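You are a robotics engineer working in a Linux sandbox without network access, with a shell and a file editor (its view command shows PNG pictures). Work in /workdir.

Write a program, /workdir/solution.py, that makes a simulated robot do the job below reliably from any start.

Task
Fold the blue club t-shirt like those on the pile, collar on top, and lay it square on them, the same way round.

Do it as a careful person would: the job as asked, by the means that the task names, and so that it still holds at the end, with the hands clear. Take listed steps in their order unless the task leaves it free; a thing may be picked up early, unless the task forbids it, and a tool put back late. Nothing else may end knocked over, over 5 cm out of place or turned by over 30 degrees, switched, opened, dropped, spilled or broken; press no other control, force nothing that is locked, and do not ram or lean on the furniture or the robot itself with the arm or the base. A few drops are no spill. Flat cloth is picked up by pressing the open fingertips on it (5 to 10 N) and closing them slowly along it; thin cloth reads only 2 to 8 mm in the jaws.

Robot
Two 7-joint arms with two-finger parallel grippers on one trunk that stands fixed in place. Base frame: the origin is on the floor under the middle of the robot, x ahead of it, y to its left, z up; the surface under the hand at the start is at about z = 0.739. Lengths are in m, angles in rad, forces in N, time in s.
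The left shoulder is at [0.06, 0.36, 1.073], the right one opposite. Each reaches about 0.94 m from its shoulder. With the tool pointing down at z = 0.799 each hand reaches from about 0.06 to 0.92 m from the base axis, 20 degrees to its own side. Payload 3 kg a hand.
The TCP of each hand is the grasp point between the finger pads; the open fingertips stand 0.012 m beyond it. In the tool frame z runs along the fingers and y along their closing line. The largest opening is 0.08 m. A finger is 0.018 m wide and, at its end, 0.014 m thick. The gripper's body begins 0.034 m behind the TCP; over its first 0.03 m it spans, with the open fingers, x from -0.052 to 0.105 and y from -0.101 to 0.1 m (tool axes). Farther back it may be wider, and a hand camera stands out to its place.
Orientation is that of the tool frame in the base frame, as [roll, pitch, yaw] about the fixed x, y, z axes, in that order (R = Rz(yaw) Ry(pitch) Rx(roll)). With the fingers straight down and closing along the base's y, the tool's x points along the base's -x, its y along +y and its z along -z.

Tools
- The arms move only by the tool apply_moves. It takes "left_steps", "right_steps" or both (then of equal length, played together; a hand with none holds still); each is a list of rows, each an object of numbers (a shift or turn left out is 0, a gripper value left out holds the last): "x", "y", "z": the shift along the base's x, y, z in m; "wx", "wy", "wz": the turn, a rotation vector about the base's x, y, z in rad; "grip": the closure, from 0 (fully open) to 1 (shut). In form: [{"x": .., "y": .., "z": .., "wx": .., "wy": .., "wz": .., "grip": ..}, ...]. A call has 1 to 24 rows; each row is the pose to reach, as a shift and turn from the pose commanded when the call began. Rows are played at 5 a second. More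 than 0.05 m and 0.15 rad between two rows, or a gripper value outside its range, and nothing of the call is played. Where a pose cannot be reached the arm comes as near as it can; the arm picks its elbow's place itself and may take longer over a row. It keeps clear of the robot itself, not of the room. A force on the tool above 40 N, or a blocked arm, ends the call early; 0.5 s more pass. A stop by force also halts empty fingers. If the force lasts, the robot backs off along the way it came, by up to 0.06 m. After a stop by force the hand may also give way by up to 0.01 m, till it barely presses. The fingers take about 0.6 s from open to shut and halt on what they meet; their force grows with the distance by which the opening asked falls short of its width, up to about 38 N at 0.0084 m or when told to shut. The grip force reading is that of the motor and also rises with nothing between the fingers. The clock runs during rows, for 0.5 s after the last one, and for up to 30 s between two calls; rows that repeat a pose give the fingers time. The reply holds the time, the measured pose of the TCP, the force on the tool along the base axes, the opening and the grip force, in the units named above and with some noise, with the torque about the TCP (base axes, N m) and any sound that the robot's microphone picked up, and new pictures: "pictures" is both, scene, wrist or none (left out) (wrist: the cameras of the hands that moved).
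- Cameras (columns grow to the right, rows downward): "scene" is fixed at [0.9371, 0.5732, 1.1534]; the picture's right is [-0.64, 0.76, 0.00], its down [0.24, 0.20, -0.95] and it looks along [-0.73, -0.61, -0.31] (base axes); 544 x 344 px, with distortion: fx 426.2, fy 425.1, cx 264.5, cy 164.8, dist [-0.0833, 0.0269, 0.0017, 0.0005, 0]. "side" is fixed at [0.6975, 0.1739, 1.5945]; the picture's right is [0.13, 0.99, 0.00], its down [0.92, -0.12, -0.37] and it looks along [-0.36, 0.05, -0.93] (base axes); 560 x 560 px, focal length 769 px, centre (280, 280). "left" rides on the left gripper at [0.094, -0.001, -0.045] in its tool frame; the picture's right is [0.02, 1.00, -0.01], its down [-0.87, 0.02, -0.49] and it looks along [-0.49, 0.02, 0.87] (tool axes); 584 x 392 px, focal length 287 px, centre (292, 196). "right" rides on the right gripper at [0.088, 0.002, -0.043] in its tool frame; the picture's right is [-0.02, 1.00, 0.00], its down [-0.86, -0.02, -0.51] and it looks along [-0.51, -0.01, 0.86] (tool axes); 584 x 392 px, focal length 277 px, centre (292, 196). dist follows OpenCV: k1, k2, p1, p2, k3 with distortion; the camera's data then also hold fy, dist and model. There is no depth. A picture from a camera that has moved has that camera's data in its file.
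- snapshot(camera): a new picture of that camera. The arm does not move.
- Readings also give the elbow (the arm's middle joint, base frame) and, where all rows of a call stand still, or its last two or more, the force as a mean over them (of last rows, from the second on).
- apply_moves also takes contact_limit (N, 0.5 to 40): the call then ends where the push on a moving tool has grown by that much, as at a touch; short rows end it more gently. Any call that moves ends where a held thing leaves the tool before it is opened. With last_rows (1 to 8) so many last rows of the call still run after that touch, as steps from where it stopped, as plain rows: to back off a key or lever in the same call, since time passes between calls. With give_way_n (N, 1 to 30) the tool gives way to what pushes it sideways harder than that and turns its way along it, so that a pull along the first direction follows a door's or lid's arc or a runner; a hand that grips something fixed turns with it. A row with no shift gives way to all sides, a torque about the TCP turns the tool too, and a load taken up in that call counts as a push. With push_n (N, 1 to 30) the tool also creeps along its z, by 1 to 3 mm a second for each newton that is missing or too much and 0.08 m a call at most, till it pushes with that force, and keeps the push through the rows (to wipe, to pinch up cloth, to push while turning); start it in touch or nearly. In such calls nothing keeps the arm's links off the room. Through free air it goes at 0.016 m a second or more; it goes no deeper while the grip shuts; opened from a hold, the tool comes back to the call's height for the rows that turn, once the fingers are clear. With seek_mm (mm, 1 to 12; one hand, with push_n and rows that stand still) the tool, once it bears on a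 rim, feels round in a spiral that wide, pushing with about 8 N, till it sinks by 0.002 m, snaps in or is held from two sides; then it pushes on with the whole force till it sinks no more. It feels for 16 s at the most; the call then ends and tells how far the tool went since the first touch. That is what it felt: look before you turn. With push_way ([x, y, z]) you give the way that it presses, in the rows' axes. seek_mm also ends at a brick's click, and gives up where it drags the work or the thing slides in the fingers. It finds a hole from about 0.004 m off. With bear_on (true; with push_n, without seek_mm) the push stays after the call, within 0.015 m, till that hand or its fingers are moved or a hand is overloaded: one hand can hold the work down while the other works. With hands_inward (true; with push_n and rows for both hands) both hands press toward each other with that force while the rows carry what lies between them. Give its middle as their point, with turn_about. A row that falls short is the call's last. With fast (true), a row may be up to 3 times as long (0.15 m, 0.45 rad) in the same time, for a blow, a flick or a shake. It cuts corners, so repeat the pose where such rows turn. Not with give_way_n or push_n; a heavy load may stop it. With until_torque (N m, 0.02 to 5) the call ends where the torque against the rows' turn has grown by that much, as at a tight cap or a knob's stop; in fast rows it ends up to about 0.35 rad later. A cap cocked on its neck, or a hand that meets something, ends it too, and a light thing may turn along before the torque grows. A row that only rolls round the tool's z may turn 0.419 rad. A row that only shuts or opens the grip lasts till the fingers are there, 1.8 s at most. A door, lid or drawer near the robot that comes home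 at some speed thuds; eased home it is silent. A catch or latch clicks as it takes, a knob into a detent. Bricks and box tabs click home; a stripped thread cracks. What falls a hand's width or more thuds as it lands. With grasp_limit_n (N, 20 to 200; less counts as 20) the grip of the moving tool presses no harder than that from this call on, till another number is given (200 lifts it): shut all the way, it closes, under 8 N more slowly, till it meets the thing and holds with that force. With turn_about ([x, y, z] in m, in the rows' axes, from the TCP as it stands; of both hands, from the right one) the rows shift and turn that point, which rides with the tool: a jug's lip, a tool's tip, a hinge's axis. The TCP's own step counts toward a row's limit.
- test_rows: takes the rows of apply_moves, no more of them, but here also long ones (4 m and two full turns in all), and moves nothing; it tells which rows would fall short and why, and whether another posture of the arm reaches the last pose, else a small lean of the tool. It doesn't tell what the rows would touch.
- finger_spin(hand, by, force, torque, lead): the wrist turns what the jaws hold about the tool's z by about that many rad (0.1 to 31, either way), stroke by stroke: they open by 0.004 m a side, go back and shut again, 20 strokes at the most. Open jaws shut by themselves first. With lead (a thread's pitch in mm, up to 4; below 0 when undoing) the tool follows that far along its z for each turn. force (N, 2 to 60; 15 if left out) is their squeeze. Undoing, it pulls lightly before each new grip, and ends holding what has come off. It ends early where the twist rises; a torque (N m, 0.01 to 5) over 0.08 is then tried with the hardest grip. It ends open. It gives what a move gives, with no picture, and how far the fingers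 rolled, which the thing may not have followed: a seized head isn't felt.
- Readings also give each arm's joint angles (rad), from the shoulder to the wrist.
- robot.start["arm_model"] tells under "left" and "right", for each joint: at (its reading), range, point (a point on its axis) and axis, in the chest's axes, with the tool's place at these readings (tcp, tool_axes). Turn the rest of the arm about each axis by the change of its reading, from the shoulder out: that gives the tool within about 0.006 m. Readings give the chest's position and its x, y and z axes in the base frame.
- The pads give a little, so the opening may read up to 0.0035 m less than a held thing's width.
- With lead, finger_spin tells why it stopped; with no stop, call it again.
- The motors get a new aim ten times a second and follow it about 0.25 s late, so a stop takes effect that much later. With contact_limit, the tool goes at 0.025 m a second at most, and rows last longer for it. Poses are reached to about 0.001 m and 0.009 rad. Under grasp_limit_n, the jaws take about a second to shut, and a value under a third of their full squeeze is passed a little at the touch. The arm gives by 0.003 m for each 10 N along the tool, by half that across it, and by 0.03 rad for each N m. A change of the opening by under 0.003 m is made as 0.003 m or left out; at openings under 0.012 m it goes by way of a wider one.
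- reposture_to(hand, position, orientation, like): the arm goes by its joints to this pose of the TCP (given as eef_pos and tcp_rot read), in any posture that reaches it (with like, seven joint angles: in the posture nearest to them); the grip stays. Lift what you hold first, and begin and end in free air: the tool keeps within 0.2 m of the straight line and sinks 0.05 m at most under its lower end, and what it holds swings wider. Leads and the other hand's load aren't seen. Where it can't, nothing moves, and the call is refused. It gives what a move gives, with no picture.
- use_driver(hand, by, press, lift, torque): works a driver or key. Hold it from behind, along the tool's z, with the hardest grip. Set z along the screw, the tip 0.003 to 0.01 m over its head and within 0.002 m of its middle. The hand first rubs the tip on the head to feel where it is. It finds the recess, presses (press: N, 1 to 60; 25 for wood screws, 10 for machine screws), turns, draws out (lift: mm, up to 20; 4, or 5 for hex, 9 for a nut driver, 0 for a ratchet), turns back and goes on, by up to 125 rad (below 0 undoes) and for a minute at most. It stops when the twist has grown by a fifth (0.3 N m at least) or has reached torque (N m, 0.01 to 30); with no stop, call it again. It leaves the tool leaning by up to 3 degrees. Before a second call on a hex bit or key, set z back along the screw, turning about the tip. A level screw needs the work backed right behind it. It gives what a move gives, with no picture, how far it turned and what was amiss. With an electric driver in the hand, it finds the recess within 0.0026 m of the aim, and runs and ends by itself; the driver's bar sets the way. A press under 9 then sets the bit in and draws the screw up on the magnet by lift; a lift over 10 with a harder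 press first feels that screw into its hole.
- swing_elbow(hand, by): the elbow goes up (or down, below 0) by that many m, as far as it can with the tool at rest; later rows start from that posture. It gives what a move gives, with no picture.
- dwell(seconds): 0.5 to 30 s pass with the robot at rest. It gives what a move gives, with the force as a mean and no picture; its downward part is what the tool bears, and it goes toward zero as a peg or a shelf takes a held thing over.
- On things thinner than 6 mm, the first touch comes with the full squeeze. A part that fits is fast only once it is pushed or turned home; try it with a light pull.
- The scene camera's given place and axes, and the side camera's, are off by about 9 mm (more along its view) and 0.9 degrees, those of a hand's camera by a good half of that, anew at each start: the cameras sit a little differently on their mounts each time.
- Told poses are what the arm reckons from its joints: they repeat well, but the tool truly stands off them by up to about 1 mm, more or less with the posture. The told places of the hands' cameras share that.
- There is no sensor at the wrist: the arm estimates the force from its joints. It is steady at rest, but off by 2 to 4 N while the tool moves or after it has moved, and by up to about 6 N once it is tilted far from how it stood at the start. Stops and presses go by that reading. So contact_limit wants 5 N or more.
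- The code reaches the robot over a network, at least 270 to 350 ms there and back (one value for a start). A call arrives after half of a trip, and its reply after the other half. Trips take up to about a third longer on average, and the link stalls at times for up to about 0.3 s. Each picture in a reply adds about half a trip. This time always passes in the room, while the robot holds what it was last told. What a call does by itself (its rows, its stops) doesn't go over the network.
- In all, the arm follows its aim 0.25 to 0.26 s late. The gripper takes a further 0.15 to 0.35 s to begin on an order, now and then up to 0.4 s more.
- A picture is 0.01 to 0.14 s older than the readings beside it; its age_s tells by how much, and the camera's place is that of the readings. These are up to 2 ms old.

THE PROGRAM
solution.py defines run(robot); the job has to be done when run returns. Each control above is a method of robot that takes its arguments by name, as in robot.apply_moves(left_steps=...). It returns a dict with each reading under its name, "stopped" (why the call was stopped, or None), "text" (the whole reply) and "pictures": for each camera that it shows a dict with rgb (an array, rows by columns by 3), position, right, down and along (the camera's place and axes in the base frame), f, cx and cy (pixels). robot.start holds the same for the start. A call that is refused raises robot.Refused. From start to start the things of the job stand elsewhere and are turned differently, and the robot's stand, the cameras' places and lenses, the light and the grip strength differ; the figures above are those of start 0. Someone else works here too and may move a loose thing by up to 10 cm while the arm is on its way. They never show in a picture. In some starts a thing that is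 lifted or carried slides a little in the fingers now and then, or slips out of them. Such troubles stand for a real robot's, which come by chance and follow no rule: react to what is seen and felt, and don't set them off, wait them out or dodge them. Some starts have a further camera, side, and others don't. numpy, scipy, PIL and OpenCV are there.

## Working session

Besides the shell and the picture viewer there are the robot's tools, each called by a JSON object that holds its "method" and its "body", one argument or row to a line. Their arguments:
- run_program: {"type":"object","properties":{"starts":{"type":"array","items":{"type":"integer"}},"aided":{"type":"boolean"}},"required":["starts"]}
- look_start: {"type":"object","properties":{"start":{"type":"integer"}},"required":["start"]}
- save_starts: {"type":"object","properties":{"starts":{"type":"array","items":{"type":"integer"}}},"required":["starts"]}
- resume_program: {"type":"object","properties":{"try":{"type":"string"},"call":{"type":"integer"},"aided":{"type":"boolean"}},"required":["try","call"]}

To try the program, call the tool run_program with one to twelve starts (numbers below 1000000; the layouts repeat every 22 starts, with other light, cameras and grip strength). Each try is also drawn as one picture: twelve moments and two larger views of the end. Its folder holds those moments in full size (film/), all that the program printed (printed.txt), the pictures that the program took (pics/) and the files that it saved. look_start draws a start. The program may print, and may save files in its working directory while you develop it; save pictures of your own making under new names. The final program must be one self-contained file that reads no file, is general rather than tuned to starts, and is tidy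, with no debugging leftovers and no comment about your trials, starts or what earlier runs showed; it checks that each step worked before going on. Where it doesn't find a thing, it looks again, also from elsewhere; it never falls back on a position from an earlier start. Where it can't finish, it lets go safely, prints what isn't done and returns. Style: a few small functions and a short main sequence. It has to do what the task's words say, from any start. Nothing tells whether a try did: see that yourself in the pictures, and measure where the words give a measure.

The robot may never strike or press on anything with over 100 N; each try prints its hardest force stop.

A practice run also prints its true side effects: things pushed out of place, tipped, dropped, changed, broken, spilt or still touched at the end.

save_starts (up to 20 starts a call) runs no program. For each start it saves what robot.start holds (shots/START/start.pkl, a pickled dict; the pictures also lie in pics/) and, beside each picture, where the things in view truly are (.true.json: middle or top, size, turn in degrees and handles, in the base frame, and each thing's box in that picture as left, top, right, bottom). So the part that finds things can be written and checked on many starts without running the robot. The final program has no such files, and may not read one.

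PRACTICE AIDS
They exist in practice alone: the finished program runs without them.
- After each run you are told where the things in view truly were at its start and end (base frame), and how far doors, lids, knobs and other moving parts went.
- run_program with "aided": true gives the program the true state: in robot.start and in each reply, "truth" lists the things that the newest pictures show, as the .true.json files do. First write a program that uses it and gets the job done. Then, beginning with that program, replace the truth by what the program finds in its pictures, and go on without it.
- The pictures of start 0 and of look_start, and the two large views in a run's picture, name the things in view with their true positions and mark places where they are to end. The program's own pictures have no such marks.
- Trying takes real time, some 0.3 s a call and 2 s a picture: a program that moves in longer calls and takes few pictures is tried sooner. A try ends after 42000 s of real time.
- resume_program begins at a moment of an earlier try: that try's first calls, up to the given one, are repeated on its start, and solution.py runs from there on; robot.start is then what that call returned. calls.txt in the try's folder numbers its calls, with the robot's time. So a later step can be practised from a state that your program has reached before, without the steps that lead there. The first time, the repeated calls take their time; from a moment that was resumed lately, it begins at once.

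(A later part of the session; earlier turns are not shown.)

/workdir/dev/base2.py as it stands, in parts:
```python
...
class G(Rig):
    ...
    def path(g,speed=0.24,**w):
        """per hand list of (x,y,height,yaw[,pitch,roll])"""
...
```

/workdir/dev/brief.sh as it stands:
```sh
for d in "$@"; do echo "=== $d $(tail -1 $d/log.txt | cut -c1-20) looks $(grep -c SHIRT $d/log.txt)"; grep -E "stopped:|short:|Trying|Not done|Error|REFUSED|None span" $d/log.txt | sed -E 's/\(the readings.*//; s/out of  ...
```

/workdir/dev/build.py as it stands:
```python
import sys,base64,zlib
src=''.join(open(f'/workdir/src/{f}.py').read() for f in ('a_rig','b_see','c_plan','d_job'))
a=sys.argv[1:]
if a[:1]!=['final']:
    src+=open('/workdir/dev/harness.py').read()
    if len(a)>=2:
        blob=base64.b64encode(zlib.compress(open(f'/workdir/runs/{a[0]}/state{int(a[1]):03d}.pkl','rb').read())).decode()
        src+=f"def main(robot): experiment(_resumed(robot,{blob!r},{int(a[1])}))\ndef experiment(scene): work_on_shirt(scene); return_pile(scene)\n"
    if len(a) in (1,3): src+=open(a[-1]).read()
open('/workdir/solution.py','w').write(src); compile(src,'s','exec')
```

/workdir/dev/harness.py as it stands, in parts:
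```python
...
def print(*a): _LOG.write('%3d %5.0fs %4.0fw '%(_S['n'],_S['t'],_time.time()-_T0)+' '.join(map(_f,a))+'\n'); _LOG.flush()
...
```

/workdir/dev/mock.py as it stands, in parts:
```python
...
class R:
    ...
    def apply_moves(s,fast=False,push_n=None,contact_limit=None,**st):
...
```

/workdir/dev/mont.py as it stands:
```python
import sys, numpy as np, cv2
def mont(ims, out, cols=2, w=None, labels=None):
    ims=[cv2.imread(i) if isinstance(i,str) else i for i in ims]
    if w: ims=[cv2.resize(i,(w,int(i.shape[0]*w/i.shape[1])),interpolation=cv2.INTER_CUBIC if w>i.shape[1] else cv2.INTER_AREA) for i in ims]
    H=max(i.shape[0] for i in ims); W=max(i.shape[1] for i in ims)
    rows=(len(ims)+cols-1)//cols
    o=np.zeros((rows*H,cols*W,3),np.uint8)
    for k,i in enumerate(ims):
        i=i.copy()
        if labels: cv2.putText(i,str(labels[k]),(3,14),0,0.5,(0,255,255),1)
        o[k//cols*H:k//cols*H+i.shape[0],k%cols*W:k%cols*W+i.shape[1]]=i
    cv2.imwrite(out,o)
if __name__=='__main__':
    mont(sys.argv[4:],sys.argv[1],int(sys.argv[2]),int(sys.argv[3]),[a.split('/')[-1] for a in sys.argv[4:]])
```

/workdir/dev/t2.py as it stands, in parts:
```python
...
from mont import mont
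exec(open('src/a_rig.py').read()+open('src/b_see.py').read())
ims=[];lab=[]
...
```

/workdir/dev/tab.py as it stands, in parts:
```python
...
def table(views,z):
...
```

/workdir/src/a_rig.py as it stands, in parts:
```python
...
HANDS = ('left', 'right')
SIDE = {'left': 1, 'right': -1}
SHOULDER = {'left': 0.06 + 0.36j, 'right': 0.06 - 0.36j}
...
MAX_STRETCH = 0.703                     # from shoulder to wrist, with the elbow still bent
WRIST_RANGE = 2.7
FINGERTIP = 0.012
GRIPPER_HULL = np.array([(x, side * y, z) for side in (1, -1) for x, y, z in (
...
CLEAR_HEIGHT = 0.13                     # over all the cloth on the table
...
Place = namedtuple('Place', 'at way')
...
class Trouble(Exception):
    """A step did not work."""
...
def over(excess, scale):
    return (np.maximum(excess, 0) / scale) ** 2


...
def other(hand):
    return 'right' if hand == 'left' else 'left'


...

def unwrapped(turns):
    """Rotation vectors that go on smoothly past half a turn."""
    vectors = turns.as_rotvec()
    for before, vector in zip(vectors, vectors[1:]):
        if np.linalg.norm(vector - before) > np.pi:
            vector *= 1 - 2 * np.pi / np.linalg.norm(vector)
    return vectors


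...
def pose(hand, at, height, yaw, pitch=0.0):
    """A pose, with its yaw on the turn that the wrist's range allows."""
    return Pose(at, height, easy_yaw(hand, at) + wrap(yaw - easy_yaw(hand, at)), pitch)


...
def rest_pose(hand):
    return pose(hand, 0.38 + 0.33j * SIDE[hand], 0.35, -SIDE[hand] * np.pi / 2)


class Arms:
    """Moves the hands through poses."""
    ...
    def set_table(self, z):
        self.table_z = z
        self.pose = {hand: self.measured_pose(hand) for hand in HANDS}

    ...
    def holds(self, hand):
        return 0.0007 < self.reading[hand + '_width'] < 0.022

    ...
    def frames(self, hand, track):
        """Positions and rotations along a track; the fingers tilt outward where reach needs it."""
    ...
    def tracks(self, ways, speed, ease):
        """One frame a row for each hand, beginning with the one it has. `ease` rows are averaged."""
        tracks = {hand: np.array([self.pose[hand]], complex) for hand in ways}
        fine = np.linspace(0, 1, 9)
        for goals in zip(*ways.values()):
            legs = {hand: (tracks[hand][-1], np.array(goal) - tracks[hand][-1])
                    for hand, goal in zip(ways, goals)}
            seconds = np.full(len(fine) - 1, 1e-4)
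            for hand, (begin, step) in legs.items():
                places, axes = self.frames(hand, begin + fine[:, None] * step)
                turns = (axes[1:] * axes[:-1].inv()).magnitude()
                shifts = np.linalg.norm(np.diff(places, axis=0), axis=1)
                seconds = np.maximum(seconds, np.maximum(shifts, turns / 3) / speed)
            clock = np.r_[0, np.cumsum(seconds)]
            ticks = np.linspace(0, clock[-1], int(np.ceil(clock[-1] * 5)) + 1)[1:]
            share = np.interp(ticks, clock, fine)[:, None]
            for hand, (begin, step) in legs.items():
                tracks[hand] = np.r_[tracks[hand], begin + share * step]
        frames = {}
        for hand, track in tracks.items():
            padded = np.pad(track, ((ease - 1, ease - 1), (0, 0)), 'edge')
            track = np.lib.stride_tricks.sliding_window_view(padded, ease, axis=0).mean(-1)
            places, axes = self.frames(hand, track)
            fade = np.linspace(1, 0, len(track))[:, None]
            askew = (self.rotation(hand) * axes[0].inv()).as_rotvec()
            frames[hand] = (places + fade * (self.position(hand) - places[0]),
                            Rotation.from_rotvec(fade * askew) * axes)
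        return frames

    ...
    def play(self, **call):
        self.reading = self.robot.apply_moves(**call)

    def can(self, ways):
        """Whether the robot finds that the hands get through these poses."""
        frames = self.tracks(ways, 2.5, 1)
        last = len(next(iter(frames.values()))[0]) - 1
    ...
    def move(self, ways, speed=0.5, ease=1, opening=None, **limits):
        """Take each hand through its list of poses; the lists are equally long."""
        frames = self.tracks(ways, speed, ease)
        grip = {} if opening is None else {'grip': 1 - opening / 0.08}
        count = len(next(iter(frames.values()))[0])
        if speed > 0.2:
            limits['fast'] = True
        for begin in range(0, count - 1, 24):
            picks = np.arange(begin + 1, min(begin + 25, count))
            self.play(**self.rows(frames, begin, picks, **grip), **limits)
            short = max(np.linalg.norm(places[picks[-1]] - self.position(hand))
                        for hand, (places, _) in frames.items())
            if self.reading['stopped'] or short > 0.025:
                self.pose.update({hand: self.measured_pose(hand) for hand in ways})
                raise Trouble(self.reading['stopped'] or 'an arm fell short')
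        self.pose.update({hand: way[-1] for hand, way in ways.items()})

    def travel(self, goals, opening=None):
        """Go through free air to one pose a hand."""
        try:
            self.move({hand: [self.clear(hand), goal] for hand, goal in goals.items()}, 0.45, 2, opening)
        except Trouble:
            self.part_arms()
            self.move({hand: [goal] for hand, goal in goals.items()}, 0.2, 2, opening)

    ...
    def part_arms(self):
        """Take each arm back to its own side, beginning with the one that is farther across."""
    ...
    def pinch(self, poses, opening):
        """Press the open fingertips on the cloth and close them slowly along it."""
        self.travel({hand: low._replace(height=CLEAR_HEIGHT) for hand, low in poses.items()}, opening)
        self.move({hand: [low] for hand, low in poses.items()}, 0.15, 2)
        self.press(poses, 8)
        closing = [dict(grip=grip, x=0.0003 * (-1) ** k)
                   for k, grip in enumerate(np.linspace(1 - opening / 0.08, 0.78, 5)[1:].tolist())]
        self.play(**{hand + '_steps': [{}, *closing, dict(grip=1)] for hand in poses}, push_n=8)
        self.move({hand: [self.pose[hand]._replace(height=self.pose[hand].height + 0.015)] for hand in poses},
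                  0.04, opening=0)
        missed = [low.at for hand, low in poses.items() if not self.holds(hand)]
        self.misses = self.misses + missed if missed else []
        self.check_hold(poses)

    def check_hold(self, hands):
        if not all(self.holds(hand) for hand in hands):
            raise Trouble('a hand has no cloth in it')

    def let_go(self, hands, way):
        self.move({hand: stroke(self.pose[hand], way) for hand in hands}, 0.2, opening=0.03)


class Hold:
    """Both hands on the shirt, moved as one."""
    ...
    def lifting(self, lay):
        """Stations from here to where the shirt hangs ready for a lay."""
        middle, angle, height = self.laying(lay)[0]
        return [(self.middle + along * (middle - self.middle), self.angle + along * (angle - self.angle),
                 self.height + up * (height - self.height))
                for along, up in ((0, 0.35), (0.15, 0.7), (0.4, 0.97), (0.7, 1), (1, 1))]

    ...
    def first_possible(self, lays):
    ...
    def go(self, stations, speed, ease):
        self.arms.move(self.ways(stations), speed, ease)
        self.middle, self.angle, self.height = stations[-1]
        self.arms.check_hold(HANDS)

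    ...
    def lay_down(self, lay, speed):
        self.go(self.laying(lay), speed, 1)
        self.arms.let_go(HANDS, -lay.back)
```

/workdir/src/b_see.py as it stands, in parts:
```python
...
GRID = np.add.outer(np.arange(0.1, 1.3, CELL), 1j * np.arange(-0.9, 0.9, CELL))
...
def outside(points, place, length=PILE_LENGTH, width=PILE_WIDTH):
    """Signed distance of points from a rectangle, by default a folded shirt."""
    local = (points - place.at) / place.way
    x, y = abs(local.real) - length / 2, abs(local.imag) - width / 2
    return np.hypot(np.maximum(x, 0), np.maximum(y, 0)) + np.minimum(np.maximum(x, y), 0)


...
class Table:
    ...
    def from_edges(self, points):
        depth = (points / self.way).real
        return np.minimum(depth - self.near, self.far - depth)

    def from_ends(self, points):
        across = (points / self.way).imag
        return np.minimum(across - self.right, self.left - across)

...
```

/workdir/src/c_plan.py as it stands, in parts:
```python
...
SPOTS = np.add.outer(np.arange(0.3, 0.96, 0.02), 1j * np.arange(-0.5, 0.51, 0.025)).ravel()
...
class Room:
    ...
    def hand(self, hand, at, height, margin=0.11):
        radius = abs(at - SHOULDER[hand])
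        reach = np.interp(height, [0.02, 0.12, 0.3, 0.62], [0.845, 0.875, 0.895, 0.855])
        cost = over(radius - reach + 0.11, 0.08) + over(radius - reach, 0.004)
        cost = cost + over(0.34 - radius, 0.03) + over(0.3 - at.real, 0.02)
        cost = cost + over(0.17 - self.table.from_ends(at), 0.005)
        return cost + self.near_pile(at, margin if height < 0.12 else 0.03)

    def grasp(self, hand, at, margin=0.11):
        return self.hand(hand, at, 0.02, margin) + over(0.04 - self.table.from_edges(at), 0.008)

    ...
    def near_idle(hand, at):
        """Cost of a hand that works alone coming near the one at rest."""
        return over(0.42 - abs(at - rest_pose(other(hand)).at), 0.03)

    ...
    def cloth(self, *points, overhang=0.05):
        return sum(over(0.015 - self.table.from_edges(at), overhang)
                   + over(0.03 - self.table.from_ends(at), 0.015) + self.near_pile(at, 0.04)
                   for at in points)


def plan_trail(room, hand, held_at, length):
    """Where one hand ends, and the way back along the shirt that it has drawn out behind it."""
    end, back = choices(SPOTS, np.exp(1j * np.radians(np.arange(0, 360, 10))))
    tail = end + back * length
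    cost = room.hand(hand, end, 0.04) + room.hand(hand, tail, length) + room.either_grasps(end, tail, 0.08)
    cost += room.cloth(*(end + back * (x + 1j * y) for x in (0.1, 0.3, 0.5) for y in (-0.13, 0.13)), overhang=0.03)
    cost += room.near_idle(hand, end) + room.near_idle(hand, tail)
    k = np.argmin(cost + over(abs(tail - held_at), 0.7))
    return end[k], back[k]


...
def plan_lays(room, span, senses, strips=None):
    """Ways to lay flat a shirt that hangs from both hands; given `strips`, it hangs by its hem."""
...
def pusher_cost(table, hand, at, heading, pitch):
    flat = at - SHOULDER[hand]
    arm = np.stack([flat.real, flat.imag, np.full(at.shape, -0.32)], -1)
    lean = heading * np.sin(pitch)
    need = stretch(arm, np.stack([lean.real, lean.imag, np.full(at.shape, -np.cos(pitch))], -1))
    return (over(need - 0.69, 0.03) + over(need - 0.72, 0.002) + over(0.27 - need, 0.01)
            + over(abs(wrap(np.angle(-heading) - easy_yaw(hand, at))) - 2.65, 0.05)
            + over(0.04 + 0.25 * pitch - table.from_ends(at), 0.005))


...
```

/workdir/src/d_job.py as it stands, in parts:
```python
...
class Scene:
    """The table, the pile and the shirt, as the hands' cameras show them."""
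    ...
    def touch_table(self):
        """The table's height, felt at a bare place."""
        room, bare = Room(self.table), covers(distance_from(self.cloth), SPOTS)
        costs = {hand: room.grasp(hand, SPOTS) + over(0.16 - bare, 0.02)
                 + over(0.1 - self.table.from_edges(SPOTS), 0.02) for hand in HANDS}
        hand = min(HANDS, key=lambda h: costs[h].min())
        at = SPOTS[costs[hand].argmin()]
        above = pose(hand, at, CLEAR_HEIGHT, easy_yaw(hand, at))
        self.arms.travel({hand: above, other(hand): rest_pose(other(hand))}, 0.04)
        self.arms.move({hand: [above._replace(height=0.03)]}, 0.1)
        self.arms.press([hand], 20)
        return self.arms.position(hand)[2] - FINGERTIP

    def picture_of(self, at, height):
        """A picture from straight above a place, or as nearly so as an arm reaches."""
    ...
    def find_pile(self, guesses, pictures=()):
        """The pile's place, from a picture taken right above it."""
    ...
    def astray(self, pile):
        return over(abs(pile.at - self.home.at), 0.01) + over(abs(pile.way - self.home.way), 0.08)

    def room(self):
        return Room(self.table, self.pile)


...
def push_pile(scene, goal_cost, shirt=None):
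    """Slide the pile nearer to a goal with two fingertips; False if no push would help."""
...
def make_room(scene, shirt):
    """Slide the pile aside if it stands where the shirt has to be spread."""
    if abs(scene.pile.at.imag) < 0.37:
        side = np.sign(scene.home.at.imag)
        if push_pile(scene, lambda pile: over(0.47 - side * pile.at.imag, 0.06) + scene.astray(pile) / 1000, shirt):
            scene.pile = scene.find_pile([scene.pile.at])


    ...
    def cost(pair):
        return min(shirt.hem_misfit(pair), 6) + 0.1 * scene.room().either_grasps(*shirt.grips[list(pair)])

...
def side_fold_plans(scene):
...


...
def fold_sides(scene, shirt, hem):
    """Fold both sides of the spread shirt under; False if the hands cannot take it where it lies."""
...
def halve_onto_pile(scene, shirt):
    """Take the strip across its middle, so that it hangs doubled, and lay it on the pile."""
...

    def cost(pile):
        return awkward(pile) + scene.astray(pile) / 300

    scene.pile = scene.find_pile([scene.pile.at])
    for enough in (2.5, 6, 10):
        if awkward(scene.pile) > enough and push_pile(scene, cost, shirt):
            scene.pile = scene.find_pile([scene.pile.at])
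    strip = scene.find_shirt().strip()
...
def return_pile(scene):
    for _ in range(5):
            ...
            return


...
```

View /workdir/v/m.png

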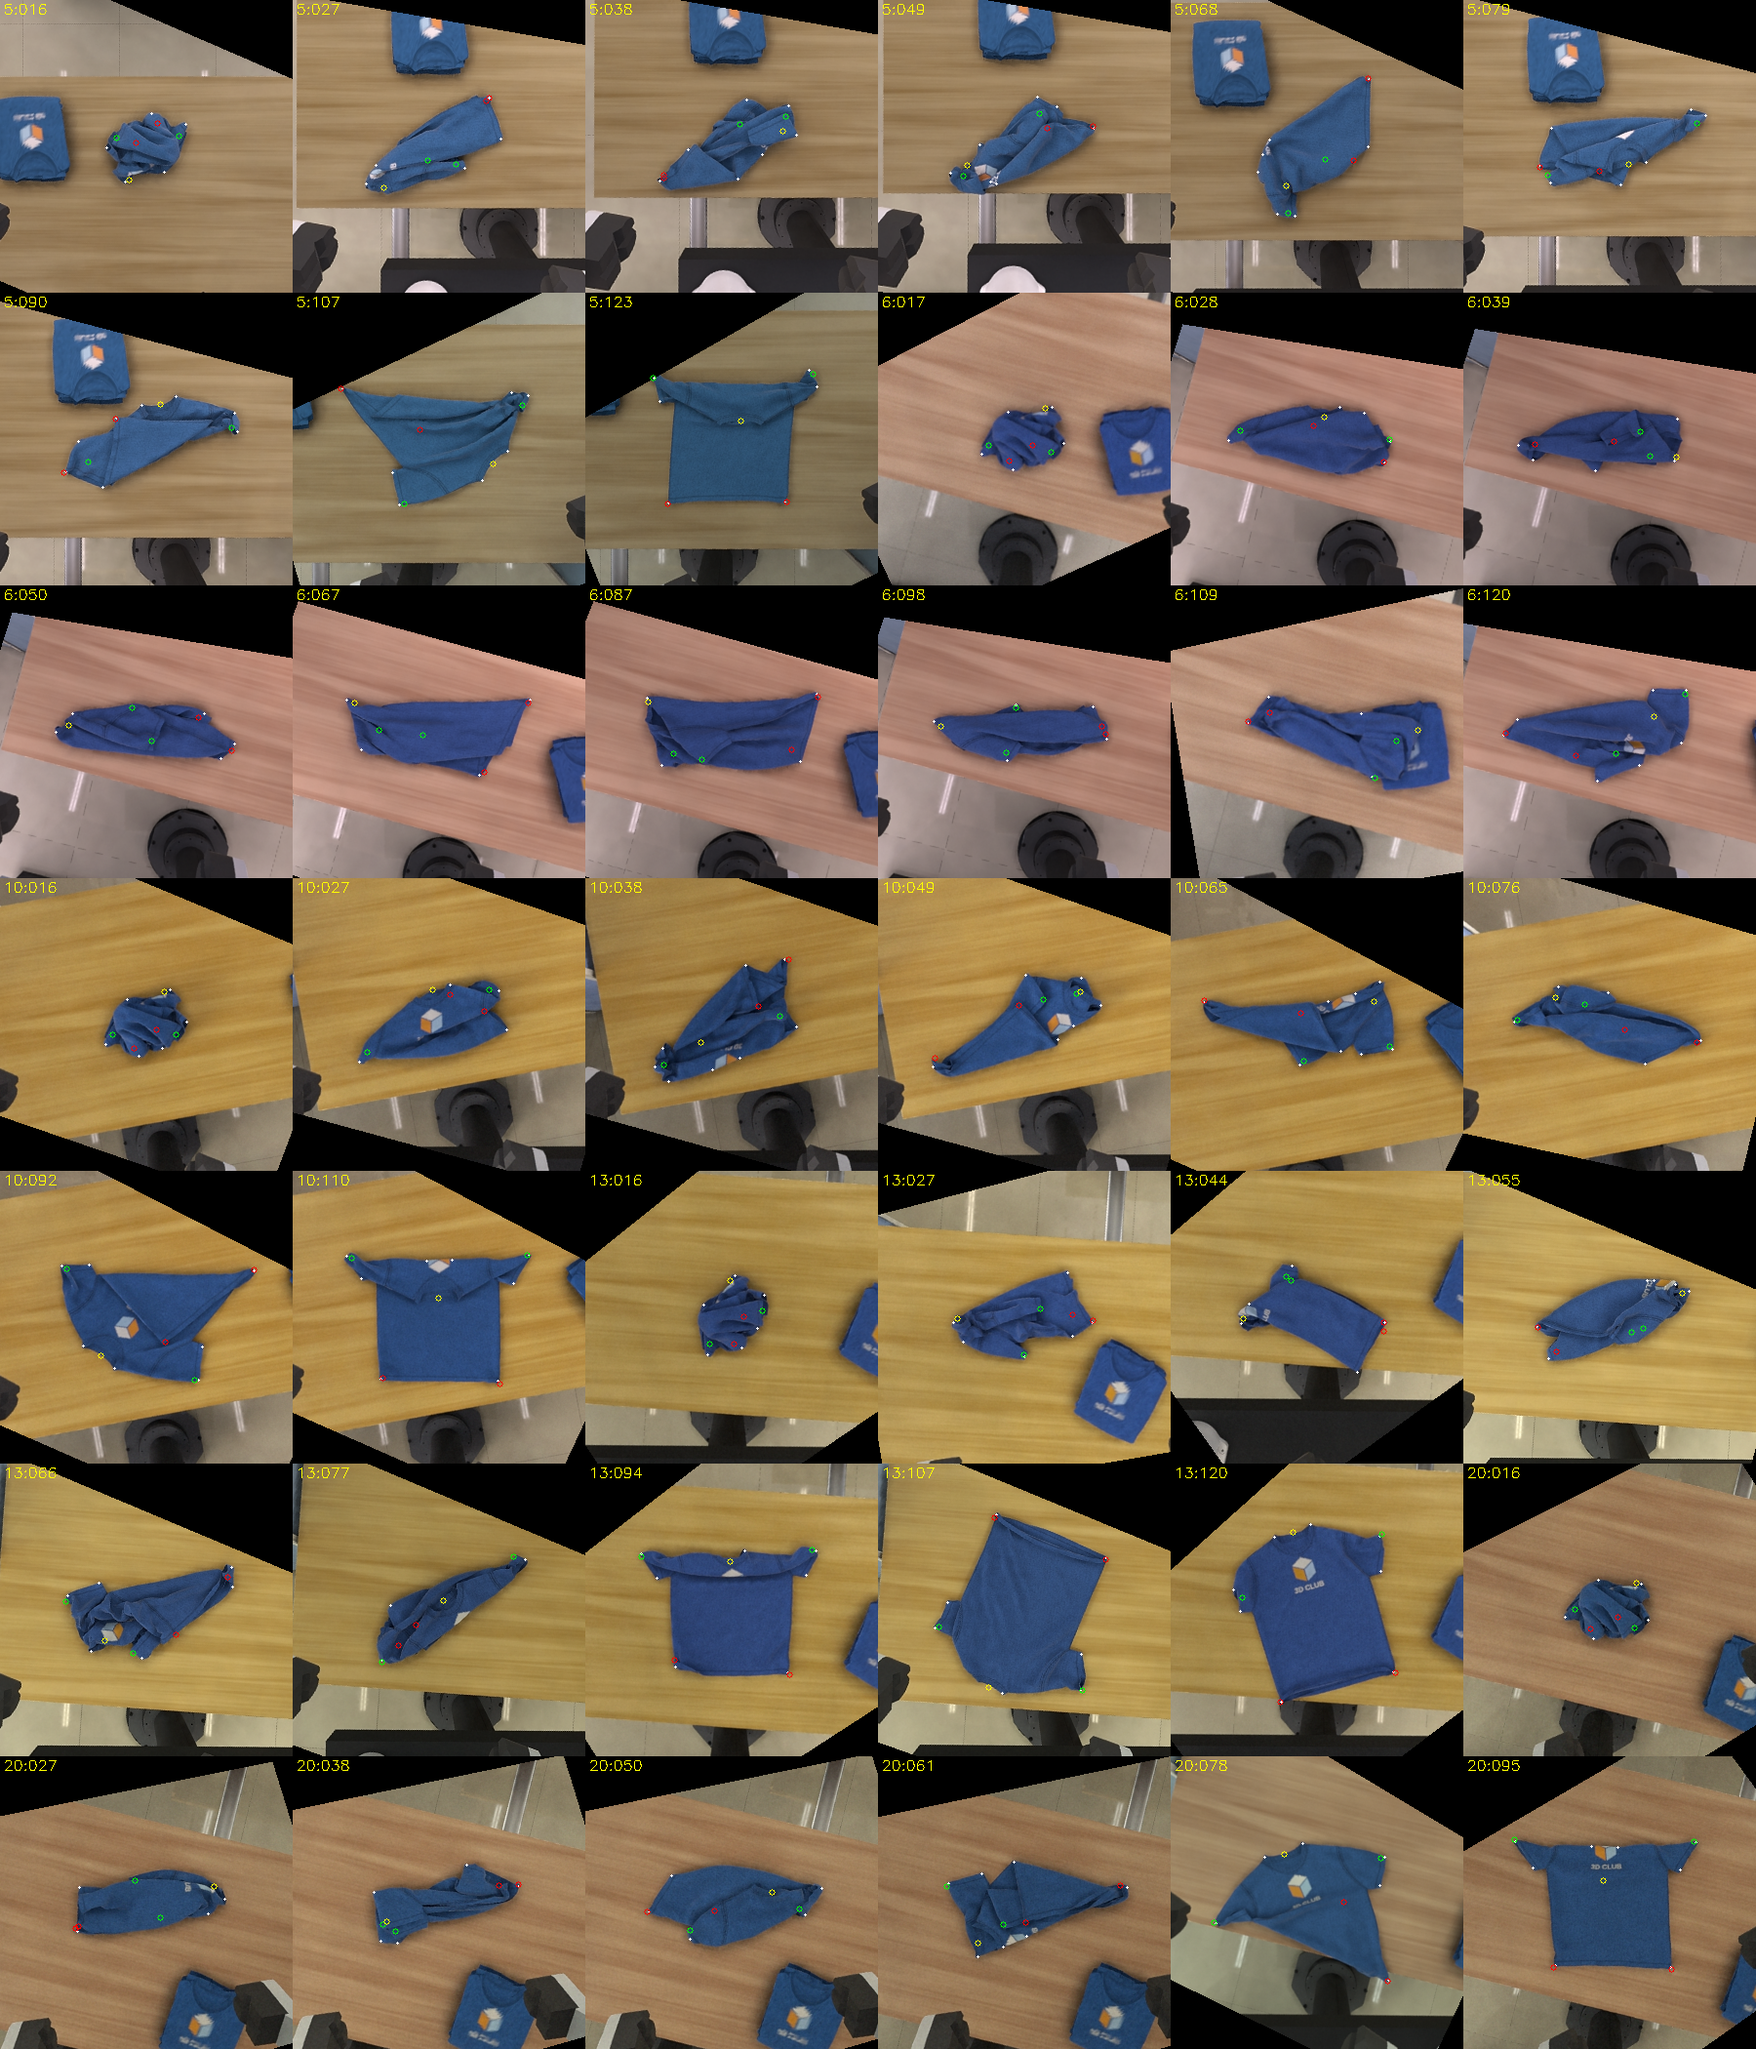

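```bash
cd /workdir && python3 - <<'E'
def sub(f,*pairs):
    s=open(f).read()
    for a,b in pairs:
        assert s.count(a)==1,(f,a,s.count(a))
        s=s.replace(a,b)
    open(f,'w').write(s)
open('dev/sub.py','w').write('''def sub(f,*pairs):
    s=open(f).read()
    for a,b in pairs:
        assert s.count(a)==1,(f,a,s.count(a))
        s=s.replace(a,b)
    open(f,'w').write(s)
''')
sub('src/a_rig.py',
("WRIST_RANGE = 2.7\n","CRAMPED = 0.45                          # nearer to its shoulder, an arm is folded tight and stiff\nWRIST_RANGE = 2.7\n"),
("fine = np.linspace(0, 1, 9)","fine = np.linspace(0, 1, 17)"),
("""        self.reading = self.robot.apply_moves(**call)
""","""        try:
            self.reading = self.robot.apply_moves(**call)
        except self.robot.Refused as refusal:
            raise Trouble(refusal) from refusal
"""),
("""        if speed > 0.2:
            limits['fast'] = True
""","""        if max(strides(*frame).max() for frame in frames.values()) > 0.048:
            limits['fast'] = True
"""),
("""                places, axes = self.frames(hand, begin + fine[:, None] * step)
                turns = (axes[1:] * axes[:-1].inv()).magnitude()
                shifts = np.linalg.norm(np.diff(places, axis=0), axis=1)
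                seconds = np.maximum(seconds, np.maximum(shifts, turns / 3) / speed)
""","""                seconds = np.maximum(seconds, strides(*self.frames(hand, begin + fine[:, None] * step)) / speed)
"""),
("def unwrapped(turns):","""def strides(places, axes):
    \"\"\"Sizes of the steps between frames; 3 rad count as 1 m, as in the limits of a row.\"\"\"
    return np.maximum(np.linalg.norm(np.diff(places, axis=0), axis=1), (axes[1:] * axes[:-1].inv()).magnitude() / 3)


def unwrapped(turns):"""),
("""        closing = [dict(grip=grip, x=0.0003 * (-1) ** k)
                   for k, grip in enumerate(np.linspace(1 - opening / 0.08, 0.78, 5)[1:].tolist())]
        self.play(**{hand + '_steps': [{}, *closing, dict(grip=1)] for hand in poses}, push_n=8)
        self.move({hand: [self.pose[hand]._replace(height=self.pose[hand].height + 0.015)] for hand in poses},
                  0.04, opening=0)
        missed = [low.at for hand, low in poses.items() if not self.holds(hand)]
        self.misses = self.misses + missed if missed else []
        self.check_hold(poses)
""","""        grips = np.linspace(1 - opening / 0.08, 0.78, 5)[1:].tolist()
        closing = [{}, *(dict(grip=grip, x=0.0003 * (-1) ** k) for k, grip in enumerate(grips)), dict(grip=1)]
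        pressing = {}
        for hand in poses:
            if self.would_judder(hand):
                ease = 0.0003 * self.reading[hand + '_force'][2]
                self.play(**{hand + '_steps': [dict(row, z=ease) for row in [{}, *closing]]})
            else:
                pressing[hand + '_steps'] = closing
        if pressing:
            self.play(**pressing, push_n=8)
        self.move({hand: [self.pose[hand]._replace(height=self.pose[hand].height + 0.015)] for hand in poses},
                  0.04, opening=0)
        missed = [low.at for hand, low in poses.items() if not self.holds(hand)]
        self.misses = self.misses + missed if missed else []
        if missed:
            self.let_go(poses, 0)
            raise Trouble('a pinch found no cloth')

    def would_judder(self, hand):
        \"\"\"Whether a stiff arm's fingertips stand on the bare table, on either side of the cloth.\"\"\"
        at, height, _, pitch = self.pose[hand]
        return abs(at - SHOULDER[hand]) < CRAMPED - 0.01 and height < FINGERTIP + 0.008 * abs(pitch) + 0.001
"""))
sub('src/c_plan.py',
("cost = cost + over(0.34 - radius, 0.03) + over(0.3 - at.real, 0.02)","cost = cost + over(np.interp(height, [0.13, 0.4], [CRAMPED, 0.34]) - radius, 0.02) + over(0.34 - at.real, 0.02)"),
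("    cost += room.cloth(*(end + back * (x + 1j * y) for x in (0.1, 0.3, 0.5) for y in (-0.13, 0.13)), overhang=0.03)\n",
 "    cost += room.cloth(*(end + back * (x + 1j * y) for x in (0.1, 0.3, 0.5) for y in (-0.13, 0, 0.13)), overhang=0.03)\n"),
("    cost += room.near_idle(hand, end) + room.near_idle(hand, tail)\n","    cost += room.near_idle(hand, end) + room.near_idle(hand, tail) + room.hand(hand, end + 0.2 * back, 0.23)\n"),
("over(0.27 - need, 0.01)","over(0.33 - need, 0.02)"))
sub('src/d_job.py',
("""                 + over(0.1 - self.table.from_edges(SPOTS), 0.02) for hand in HANDS}""",
"""                 + over(0.1 - self.table.from_edges(SPOTS), 0.02) + over(0.6 - abs(SPOTS - SHOULDER[hand]), 0.1)
                 for hand in HANDS}"""),
("costs = {hand: room.grasp(hand, SPOTS) + over(0.16 - bare, 0.02)","costs = {hand: room.grasp(hand, SPOTS) + room.near_idle(hand, SPOTS) + over(0.16 - bare, 0.02)"))
E
python3 dev/t3.py
```

```text
0 [3.7, 3.1, 8.0, 8.5] | lay+1 E0.47 A10 pinch 5.7 strip 3.7 pushes 1 awk 1.3 back 1 0.6 | lay-1 E0.47 A-14 pinch 3.5 strip 3.7 pushes 1 awk 1.3 back 1 0.6 0.6
1 [6.6, 6.5, 9.1, 9.0] | lay+1 E0.47 A25 pinch 2.6 strip 6.6 pushes 1 awk 11.3 back 1 0.0 | lay-1 E0.47 A-14 pinch 3.5 strip 6.6 pushes 1 awk 11.3 back 1 0.0 0.8
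2 [4.8, 4.4, 11.3, 10.9] | lay+1 E0.47 A10 pinch 5.7 strip 4.8 pushes 1 awk 0.9 back 1 0.0 | lay-1 E0.47 A-14 pinch 3.5 strip 4.8 pushes 1 awk 0.9 back 1 0.0 0.6
3 [4.5, 4.1, 9.9, 10.5] | lay+1 E0.47 A10 pinch 5.7 strip 4.5 pushes 2 awk 4.2 back 1 0.2 | lay-1 E0.47 A-20 pinch 2.9 strip 4.5 pushes 2 awk 4.2 back 1 0.2 0.7
4 [5.2, 4.6, 8.2, 7.9] | lay+1 E0.47 A-25 pinch 2.6 strip 7.9 pushes 1 awk 3.0 back 1 1.6 | lay-1 E0.47 A-14 pinch 3.5 strip 5.2 pushes 1 awk 1.5 back 1 2.1 0.6
5 [5.6, 4.9, 8.7, 9.3] | lay+1 E0.47 A20 pinch 2.9 strip 5.6 pushes 1 awk 3.5 back 2 4.2 | lay-1 E0.47 A-25 pinch 2.3 strip 5.6 pushes 1 awk 3.5 back 2 4.2 0.7
6 [8.7, 9.0, 17.9, 17.1] | lay+1 E0.31 A10 pinch 5.8 strip 8.7 pushes 1 awk 1.5 back 1 0.0 | lay-1 E0.31 A-20 pinch 3.4 strip 8.7 pushes 1 awk 1.5 back 1 0.0 0.6
7 [3.9, 3.3, 8.7, 8.4] | lay+1 E0.47 A14 pinch 4.2 strip 3.9 pushes 1 awk 0.6 back 1 4.5 | lay-1 E0.47 A-20 pinch 2.9 strip 3.9 pushes 1 awk 0.6 back 1 4.5 0.6
8 [5.2, 4.4, 11.3, 14.5] | lay+1 E0.31 A40 pinch 0.5 strip 4.4 pushes 1 awk 0.0 back 1 0.3 | lay-1 E0.47 A-14 pinch 3.5 strip 5.2 pushes 1 awk 0.0 back 1 0.3 0.6
9 [4.6, 4.0, 11.0, 11.0] | lay+1 E0.47 A-25 pinch 2.6 strip 11.0 pushes 3 awk 3.7 back 1 0.7 | lay-1 E0.47 A-14 pinch 3.5 strip 4.6 pushes 1 awk 2.7 back 2 6.6 0.8
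10 [5.7, 5.3, 9.3, 8.6] | lay+1 E0.47 A10 pinch 5.7 strip 5.7 pushes 1 awk 1.0 back 1 0.0 | lay-1 E0.47 A-20 pinch 3.4 strip 5.7 pushes 1 awk 1.0 back 1 0.0 0.7
11 [9.9, 10.3, 18.8, 17.6] | lay+1 E0.31 A5 pinch 6.7 strip 9.9 pushes 1 awk 3.3 back 0 4.8 | lay-1 E0.31 A-14 pinch 4.7 strip 9.9 pushes 1 awk 3.3 back 0 4.8 0.6
12 [4.7, 4.0, 8.5, 8.9] | lay+1 E0.47 A14 pinch 4.2 strip 4.7 pushes 1 awk 0.6 back 1 0.0 | lay-1 E0.47 A-25 pinch 2.3 strip 4.7 pushes 1 awk 0.6 back 1 0.0 0.6
13 [5.1, 4.6, 14.7, 13.6] | lay+1 E0.47 A10 pinch 5.7 strip 5.1 pushes 1 awk 0.2 back 1 0.0 | lay-1 E0.47 A-14 pinch 3.5 strip 5.1 pushes 1 awk 0.2 back 1 0.0 0.6
14 [4.8, 4.1, 15.2, 14.2] | lay+1 E0.47 A10 pinch 5.7 strip 4.8 pushes 1 awk 0.2 back 4 4.8 | lay-1 E0.47 A-10 pinch 4.7 strip 4.8 pushes 1 awk 0.2 back 4 4.8 0.8
15 [6.2, 5.5, 13.4, 13.0] | lay+1 E0.47 A25 pinch 2.5 strip 6.2 pushes 1 awk 0.8 back 1 0.0 | lay-1 E0.47 A-14 pinch 3.5 strip 6.2 pushes 1 awk 0.8 back 1 0.0 0.6
16 [3.6, 2.9, 10.9, 13.5] | lay+1 E0.31 A10 pinch 4.0 strip 2.9 pushes 1 awk 4.0 back 1 1.9 | lay-1 E0.47 A-14 pinch 3.5 strip 3.6 pushes 1 awk 4.0 back 1 1.9 0.7
17 [3.7, 3.1, 12.8, 12.5] | lay+1 E0.47 A5 pinch 7.3 strip 3.7 pushes 1 awk 0.2 back 1 1.6 | lay-1 E0.47 A-14 pinch 3.5 strip 3.7 pushes 1 awk 0.2 back 1 1.6 0.7
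18 [4.4, 3.7, 7.6, 7.5] | lay+1 E0.47 A25 pinch 2.5 strip 4.4 pushes 2 awk 7.5 back 1 0.1 | lay-1 E0.47 A-14 pinch 3.5 strip 4.4 pushes 2 awk 7.5 back 1 0.1 0.8
19 [10.0, 10.5, 19.1, 17.7] | lay+1 E0.31 A5 pinch 6.7 strip 10.0 pushes 1 awk 2.5 back 1 0.0 | lay-1 E0.31 A-14 pinch 4.7 strip 10.0 pushes 1 awk 2.5 back 1 0.0 0.7
20 [6.2, 6.0, 12.1, 11.3] | lay+1 E0.47 A10 pinch 5.8 strip 6.2 pushes 1 awk 2.6 back 1 0.0 | lay-1 E0.47 A-20 pinch 3.1 strip 6.2 pushes 1 awk 2.6 back 1 0.0 0.7
21 [4.8, 4.0, 8.5, 13.9] | lay+1 E0.47 A20 pinch 2.9 strip 4.8 pushes 1 awk 3.5 back 1 0.0 | lay-1 E0.47 A-14 pinch 3.5 strip 4.8 pushes 1 awk 3.5 back 1 0.0 0.7
24 [4.4, 3.7, 6.5, 7.0] | lay+1 E0.47 A35 pinch 2.2 strip 3.7 pushes 1 awk 0.6 back 1 0.0 | lay-1 E0.47 A-14 pinch 4.3 strip 4.4 pushes 1 awk 0.6 back 1 0.0 0.7
```

View /workdir/v/m.png

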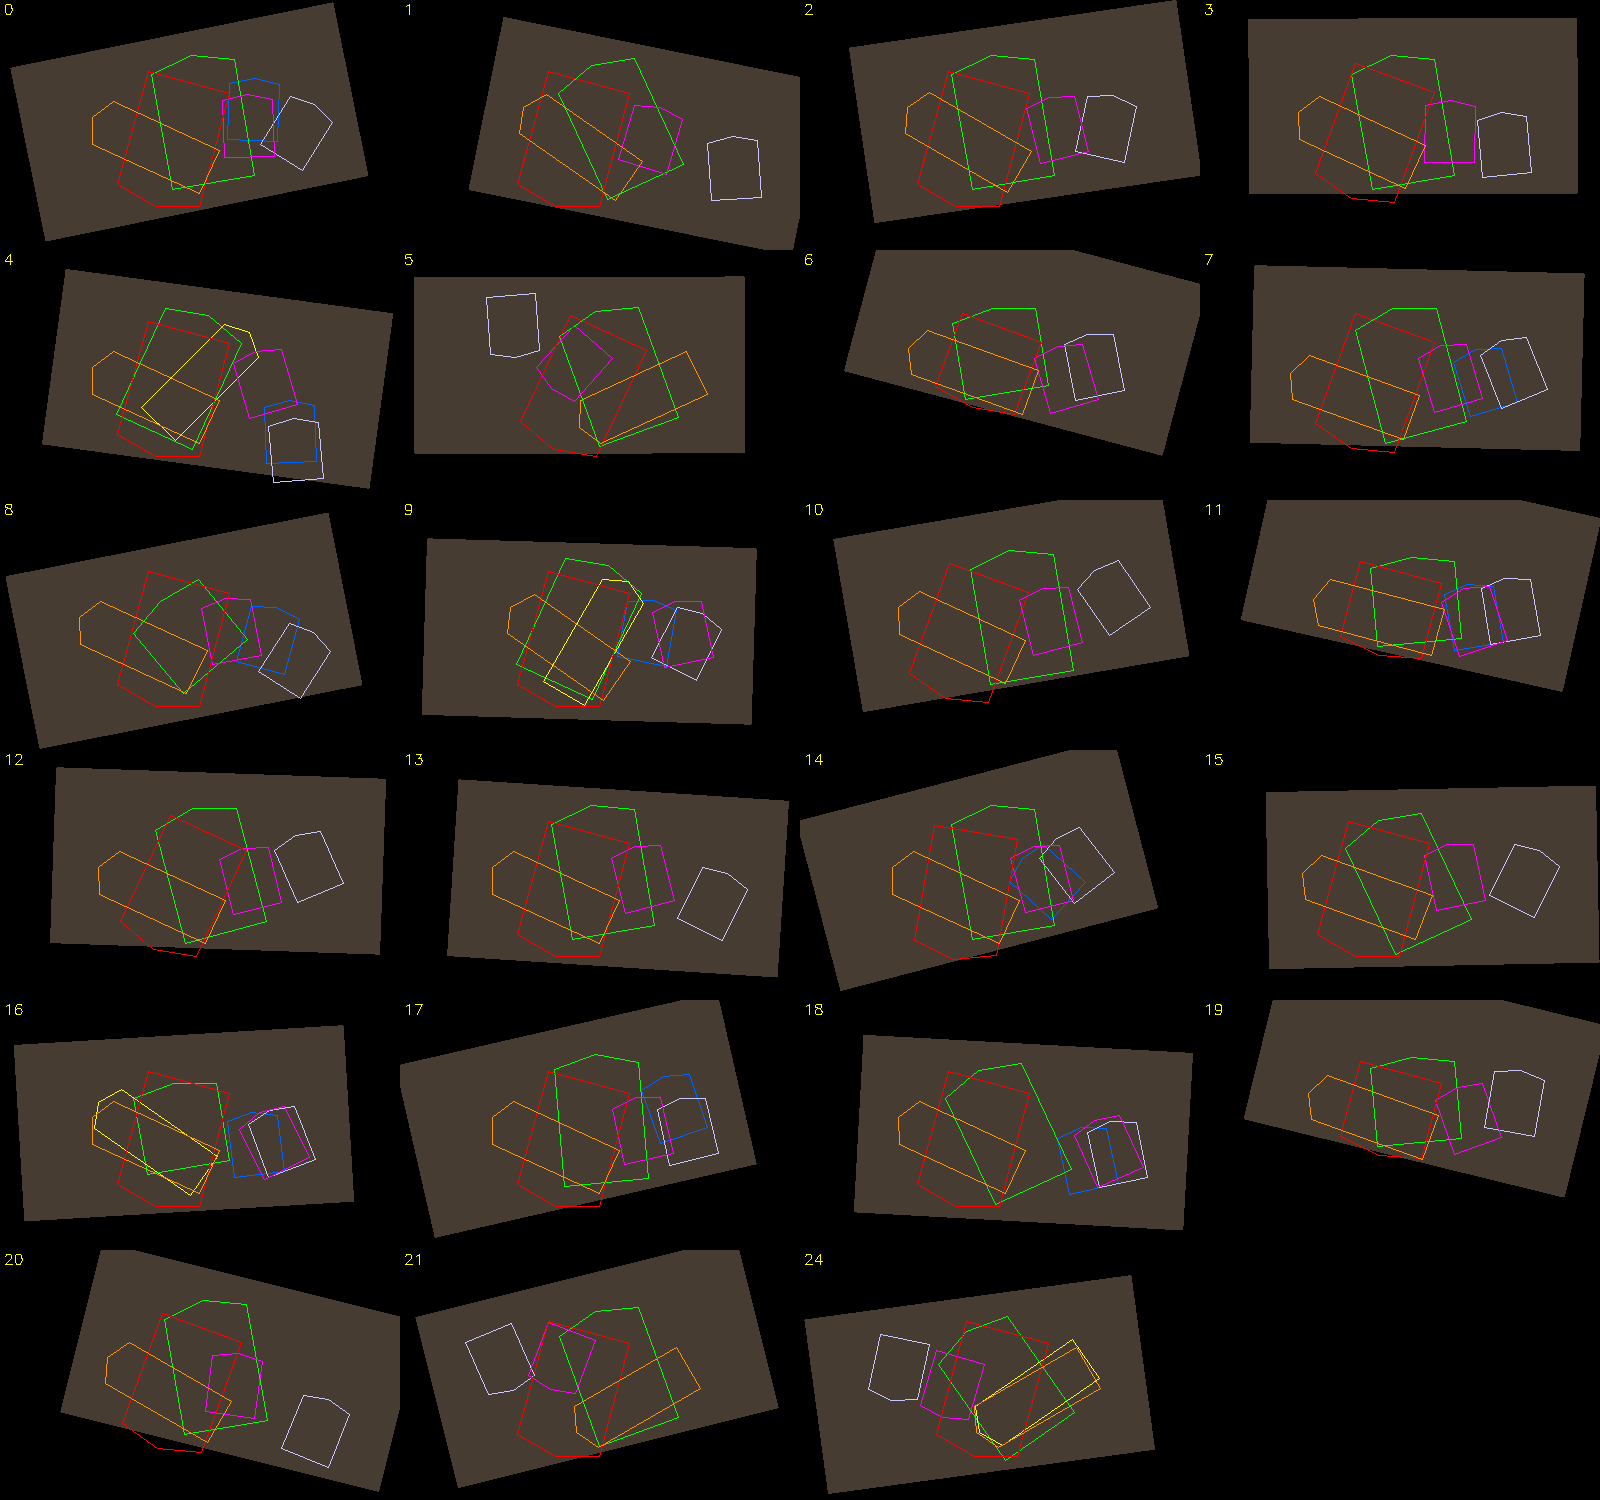

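```bash
cd /workdir && python3 - <<'E'
exec(open('dev/sub.py').read())
sub('src/c_plan.py',
("            + over(0.04 + 0.25 * pitch - table.from_ends(at), 0.005))",
 "            + over(0.04 + 0.25 * pitch - table.from_ends(at), 0.005)\n            + over(0.36 - abs(at - 0.2 * lean - SHOULDER[other(hand)]), 0.02))"))
sub('src/d_job.py',
("""    if abs(scene.pile.at.imag) < 0.37:
        side = np.sign(scene.home.at.imag)
        if push_pile(scene, lambda pile: over(0.47 - side * pile.at.imag, 0.06) + scene.astray(pile) / 1000, shirt):
            scene.pile = scene.find_pile([scene.pile.at])
""","""    def cost(pile):
        aside = np.sign(scene.home.at.imag) * pile.at.imag
        return over(0.47 - aside, 0.06) + over(0.55 - pile.at.real, 0.08) + scene.astray(pile) / 1000

    if abs(scene.pile.at - 0.68) < 0.375 and push_pile(scene, cost, shirt):
        scene.pile = scene.find_pile([scene.pile.at])
"""))
E
cat > dev/e15.py <<'E'
def main(robot):
    arms=Arms(robot); scene=Scene(arms); rng=np.random.default_rng()
    arms.travel({h:rest_pose(h) for h in HANDS},0.08); arms.set_table(arms.table_z+0.07)
    Arms.holds=lambda s,h:True
    def pinch(poses,o):
        arms.travel({hand: low._replace(height=CLEAR_HEIGHT) for hand, low in poses.items()}, o)
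        arms.move({hand: [low] for hand, low in poses.items()}, 0.15, 2); print('  pinch',poses)
    arms.pinch=pinch
    scene.snapshot=lambda h:robot.start['pictures'][h]
    N=lambda s:s*complex(*rng.normal(size=2))
    def fp(g,p=()): scene.picture_of(scene.pile.at,0.4); print('pile',scene.pile); return Place(scene.pile.at+N(.005),scene.pile.way*np.exp(1j*N(.04).real))
    scene.find_pile=fp
    class S: pass
    for rep in range(4):
      try:
        print('REP',rep); scene.pile=scene.home
        s=S(); s.mask=abs(GRID-0.7+0.15j*np.sign(scene.home.at.imag))<0.1; make_room(scene,s)
        room=scene.room(); lay=plan_lays(room,0.52,(1,-1))[rep%2]
        h=Hold(arms,lay.at+lay.line*.25+N(.02),lay.at+lay.back*.33-lay.line*.1+N(.02),-.12); l=h.first_possible(plan_lays(room,0.52,(1,-1)))
        if l: pinch(h.pinches,.04); h.go(h.lifting(l),.3,3); h.span=.52; h.lay_down(l,.2)
        scene.picture_of(lay.at+.17*lay.back,.58)
        m=lay.at+lay.back*.34+N(.02); h=Hold(arms,m+lay.line*.15,m-lay.line*.15,-.12)
        lay=h.first_possible(plan_lays(room,.3,((1,-1)[rep%2],),side_fold_plans(scene)))
        pinch(h.pinches,.04); h.go(h.lifting(lay),.3,3); h.lay_down(lay,.2); scene.picture_of(lay.at+.17*lay.back,.58)
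        hem=Place(lay.at-.035*lay.back+N(.01),lay.back); s.logo=Place(hem.at+hem.way*(lay.path[0][0]+.03-.114),hem.way)
        last=[]; fpz=Hold.first_possible
        def rec(h,l): last.append(fpz(h,l)); return last[-1]
        Hold.first_possible=rec
        ok=fold_sides(scene,s,hem); Hold.first_possible=fpz
        if not ok: print('NO FOLD'); continue
        l=last[-1]; key=[k for k,v in side_fold_plans(scene).items() for c,x in v if x==l]
        pl=side_fold_plans(scene); k=key[rng.integers(len(key))]
        st=Place(l.at+l.back*.095+N(.01),l.line*SIDE[k[0]]); print('strip',st)
        s.mask=outside(GRID,st,.47,.2)<0; s.strip=lambda:(st,0.185)
        scene.find_shirt=lambda:(scene.picture_of(st.at,.58),s)[1]
        if not halve_onto_pile(scene,s): print('NO HALF')
        return_pile(scene); print('astray',scene.astray(scene.pile))
      except Trouble as t:
        print('Trying again',t); arms.part_arms()
SIDE_PICS=False
E
python3 dev/build.py dev/e15.py; sed -i 's/None span"/None span|NO "/' dev/brief.sh
```

```text
(no output)
```

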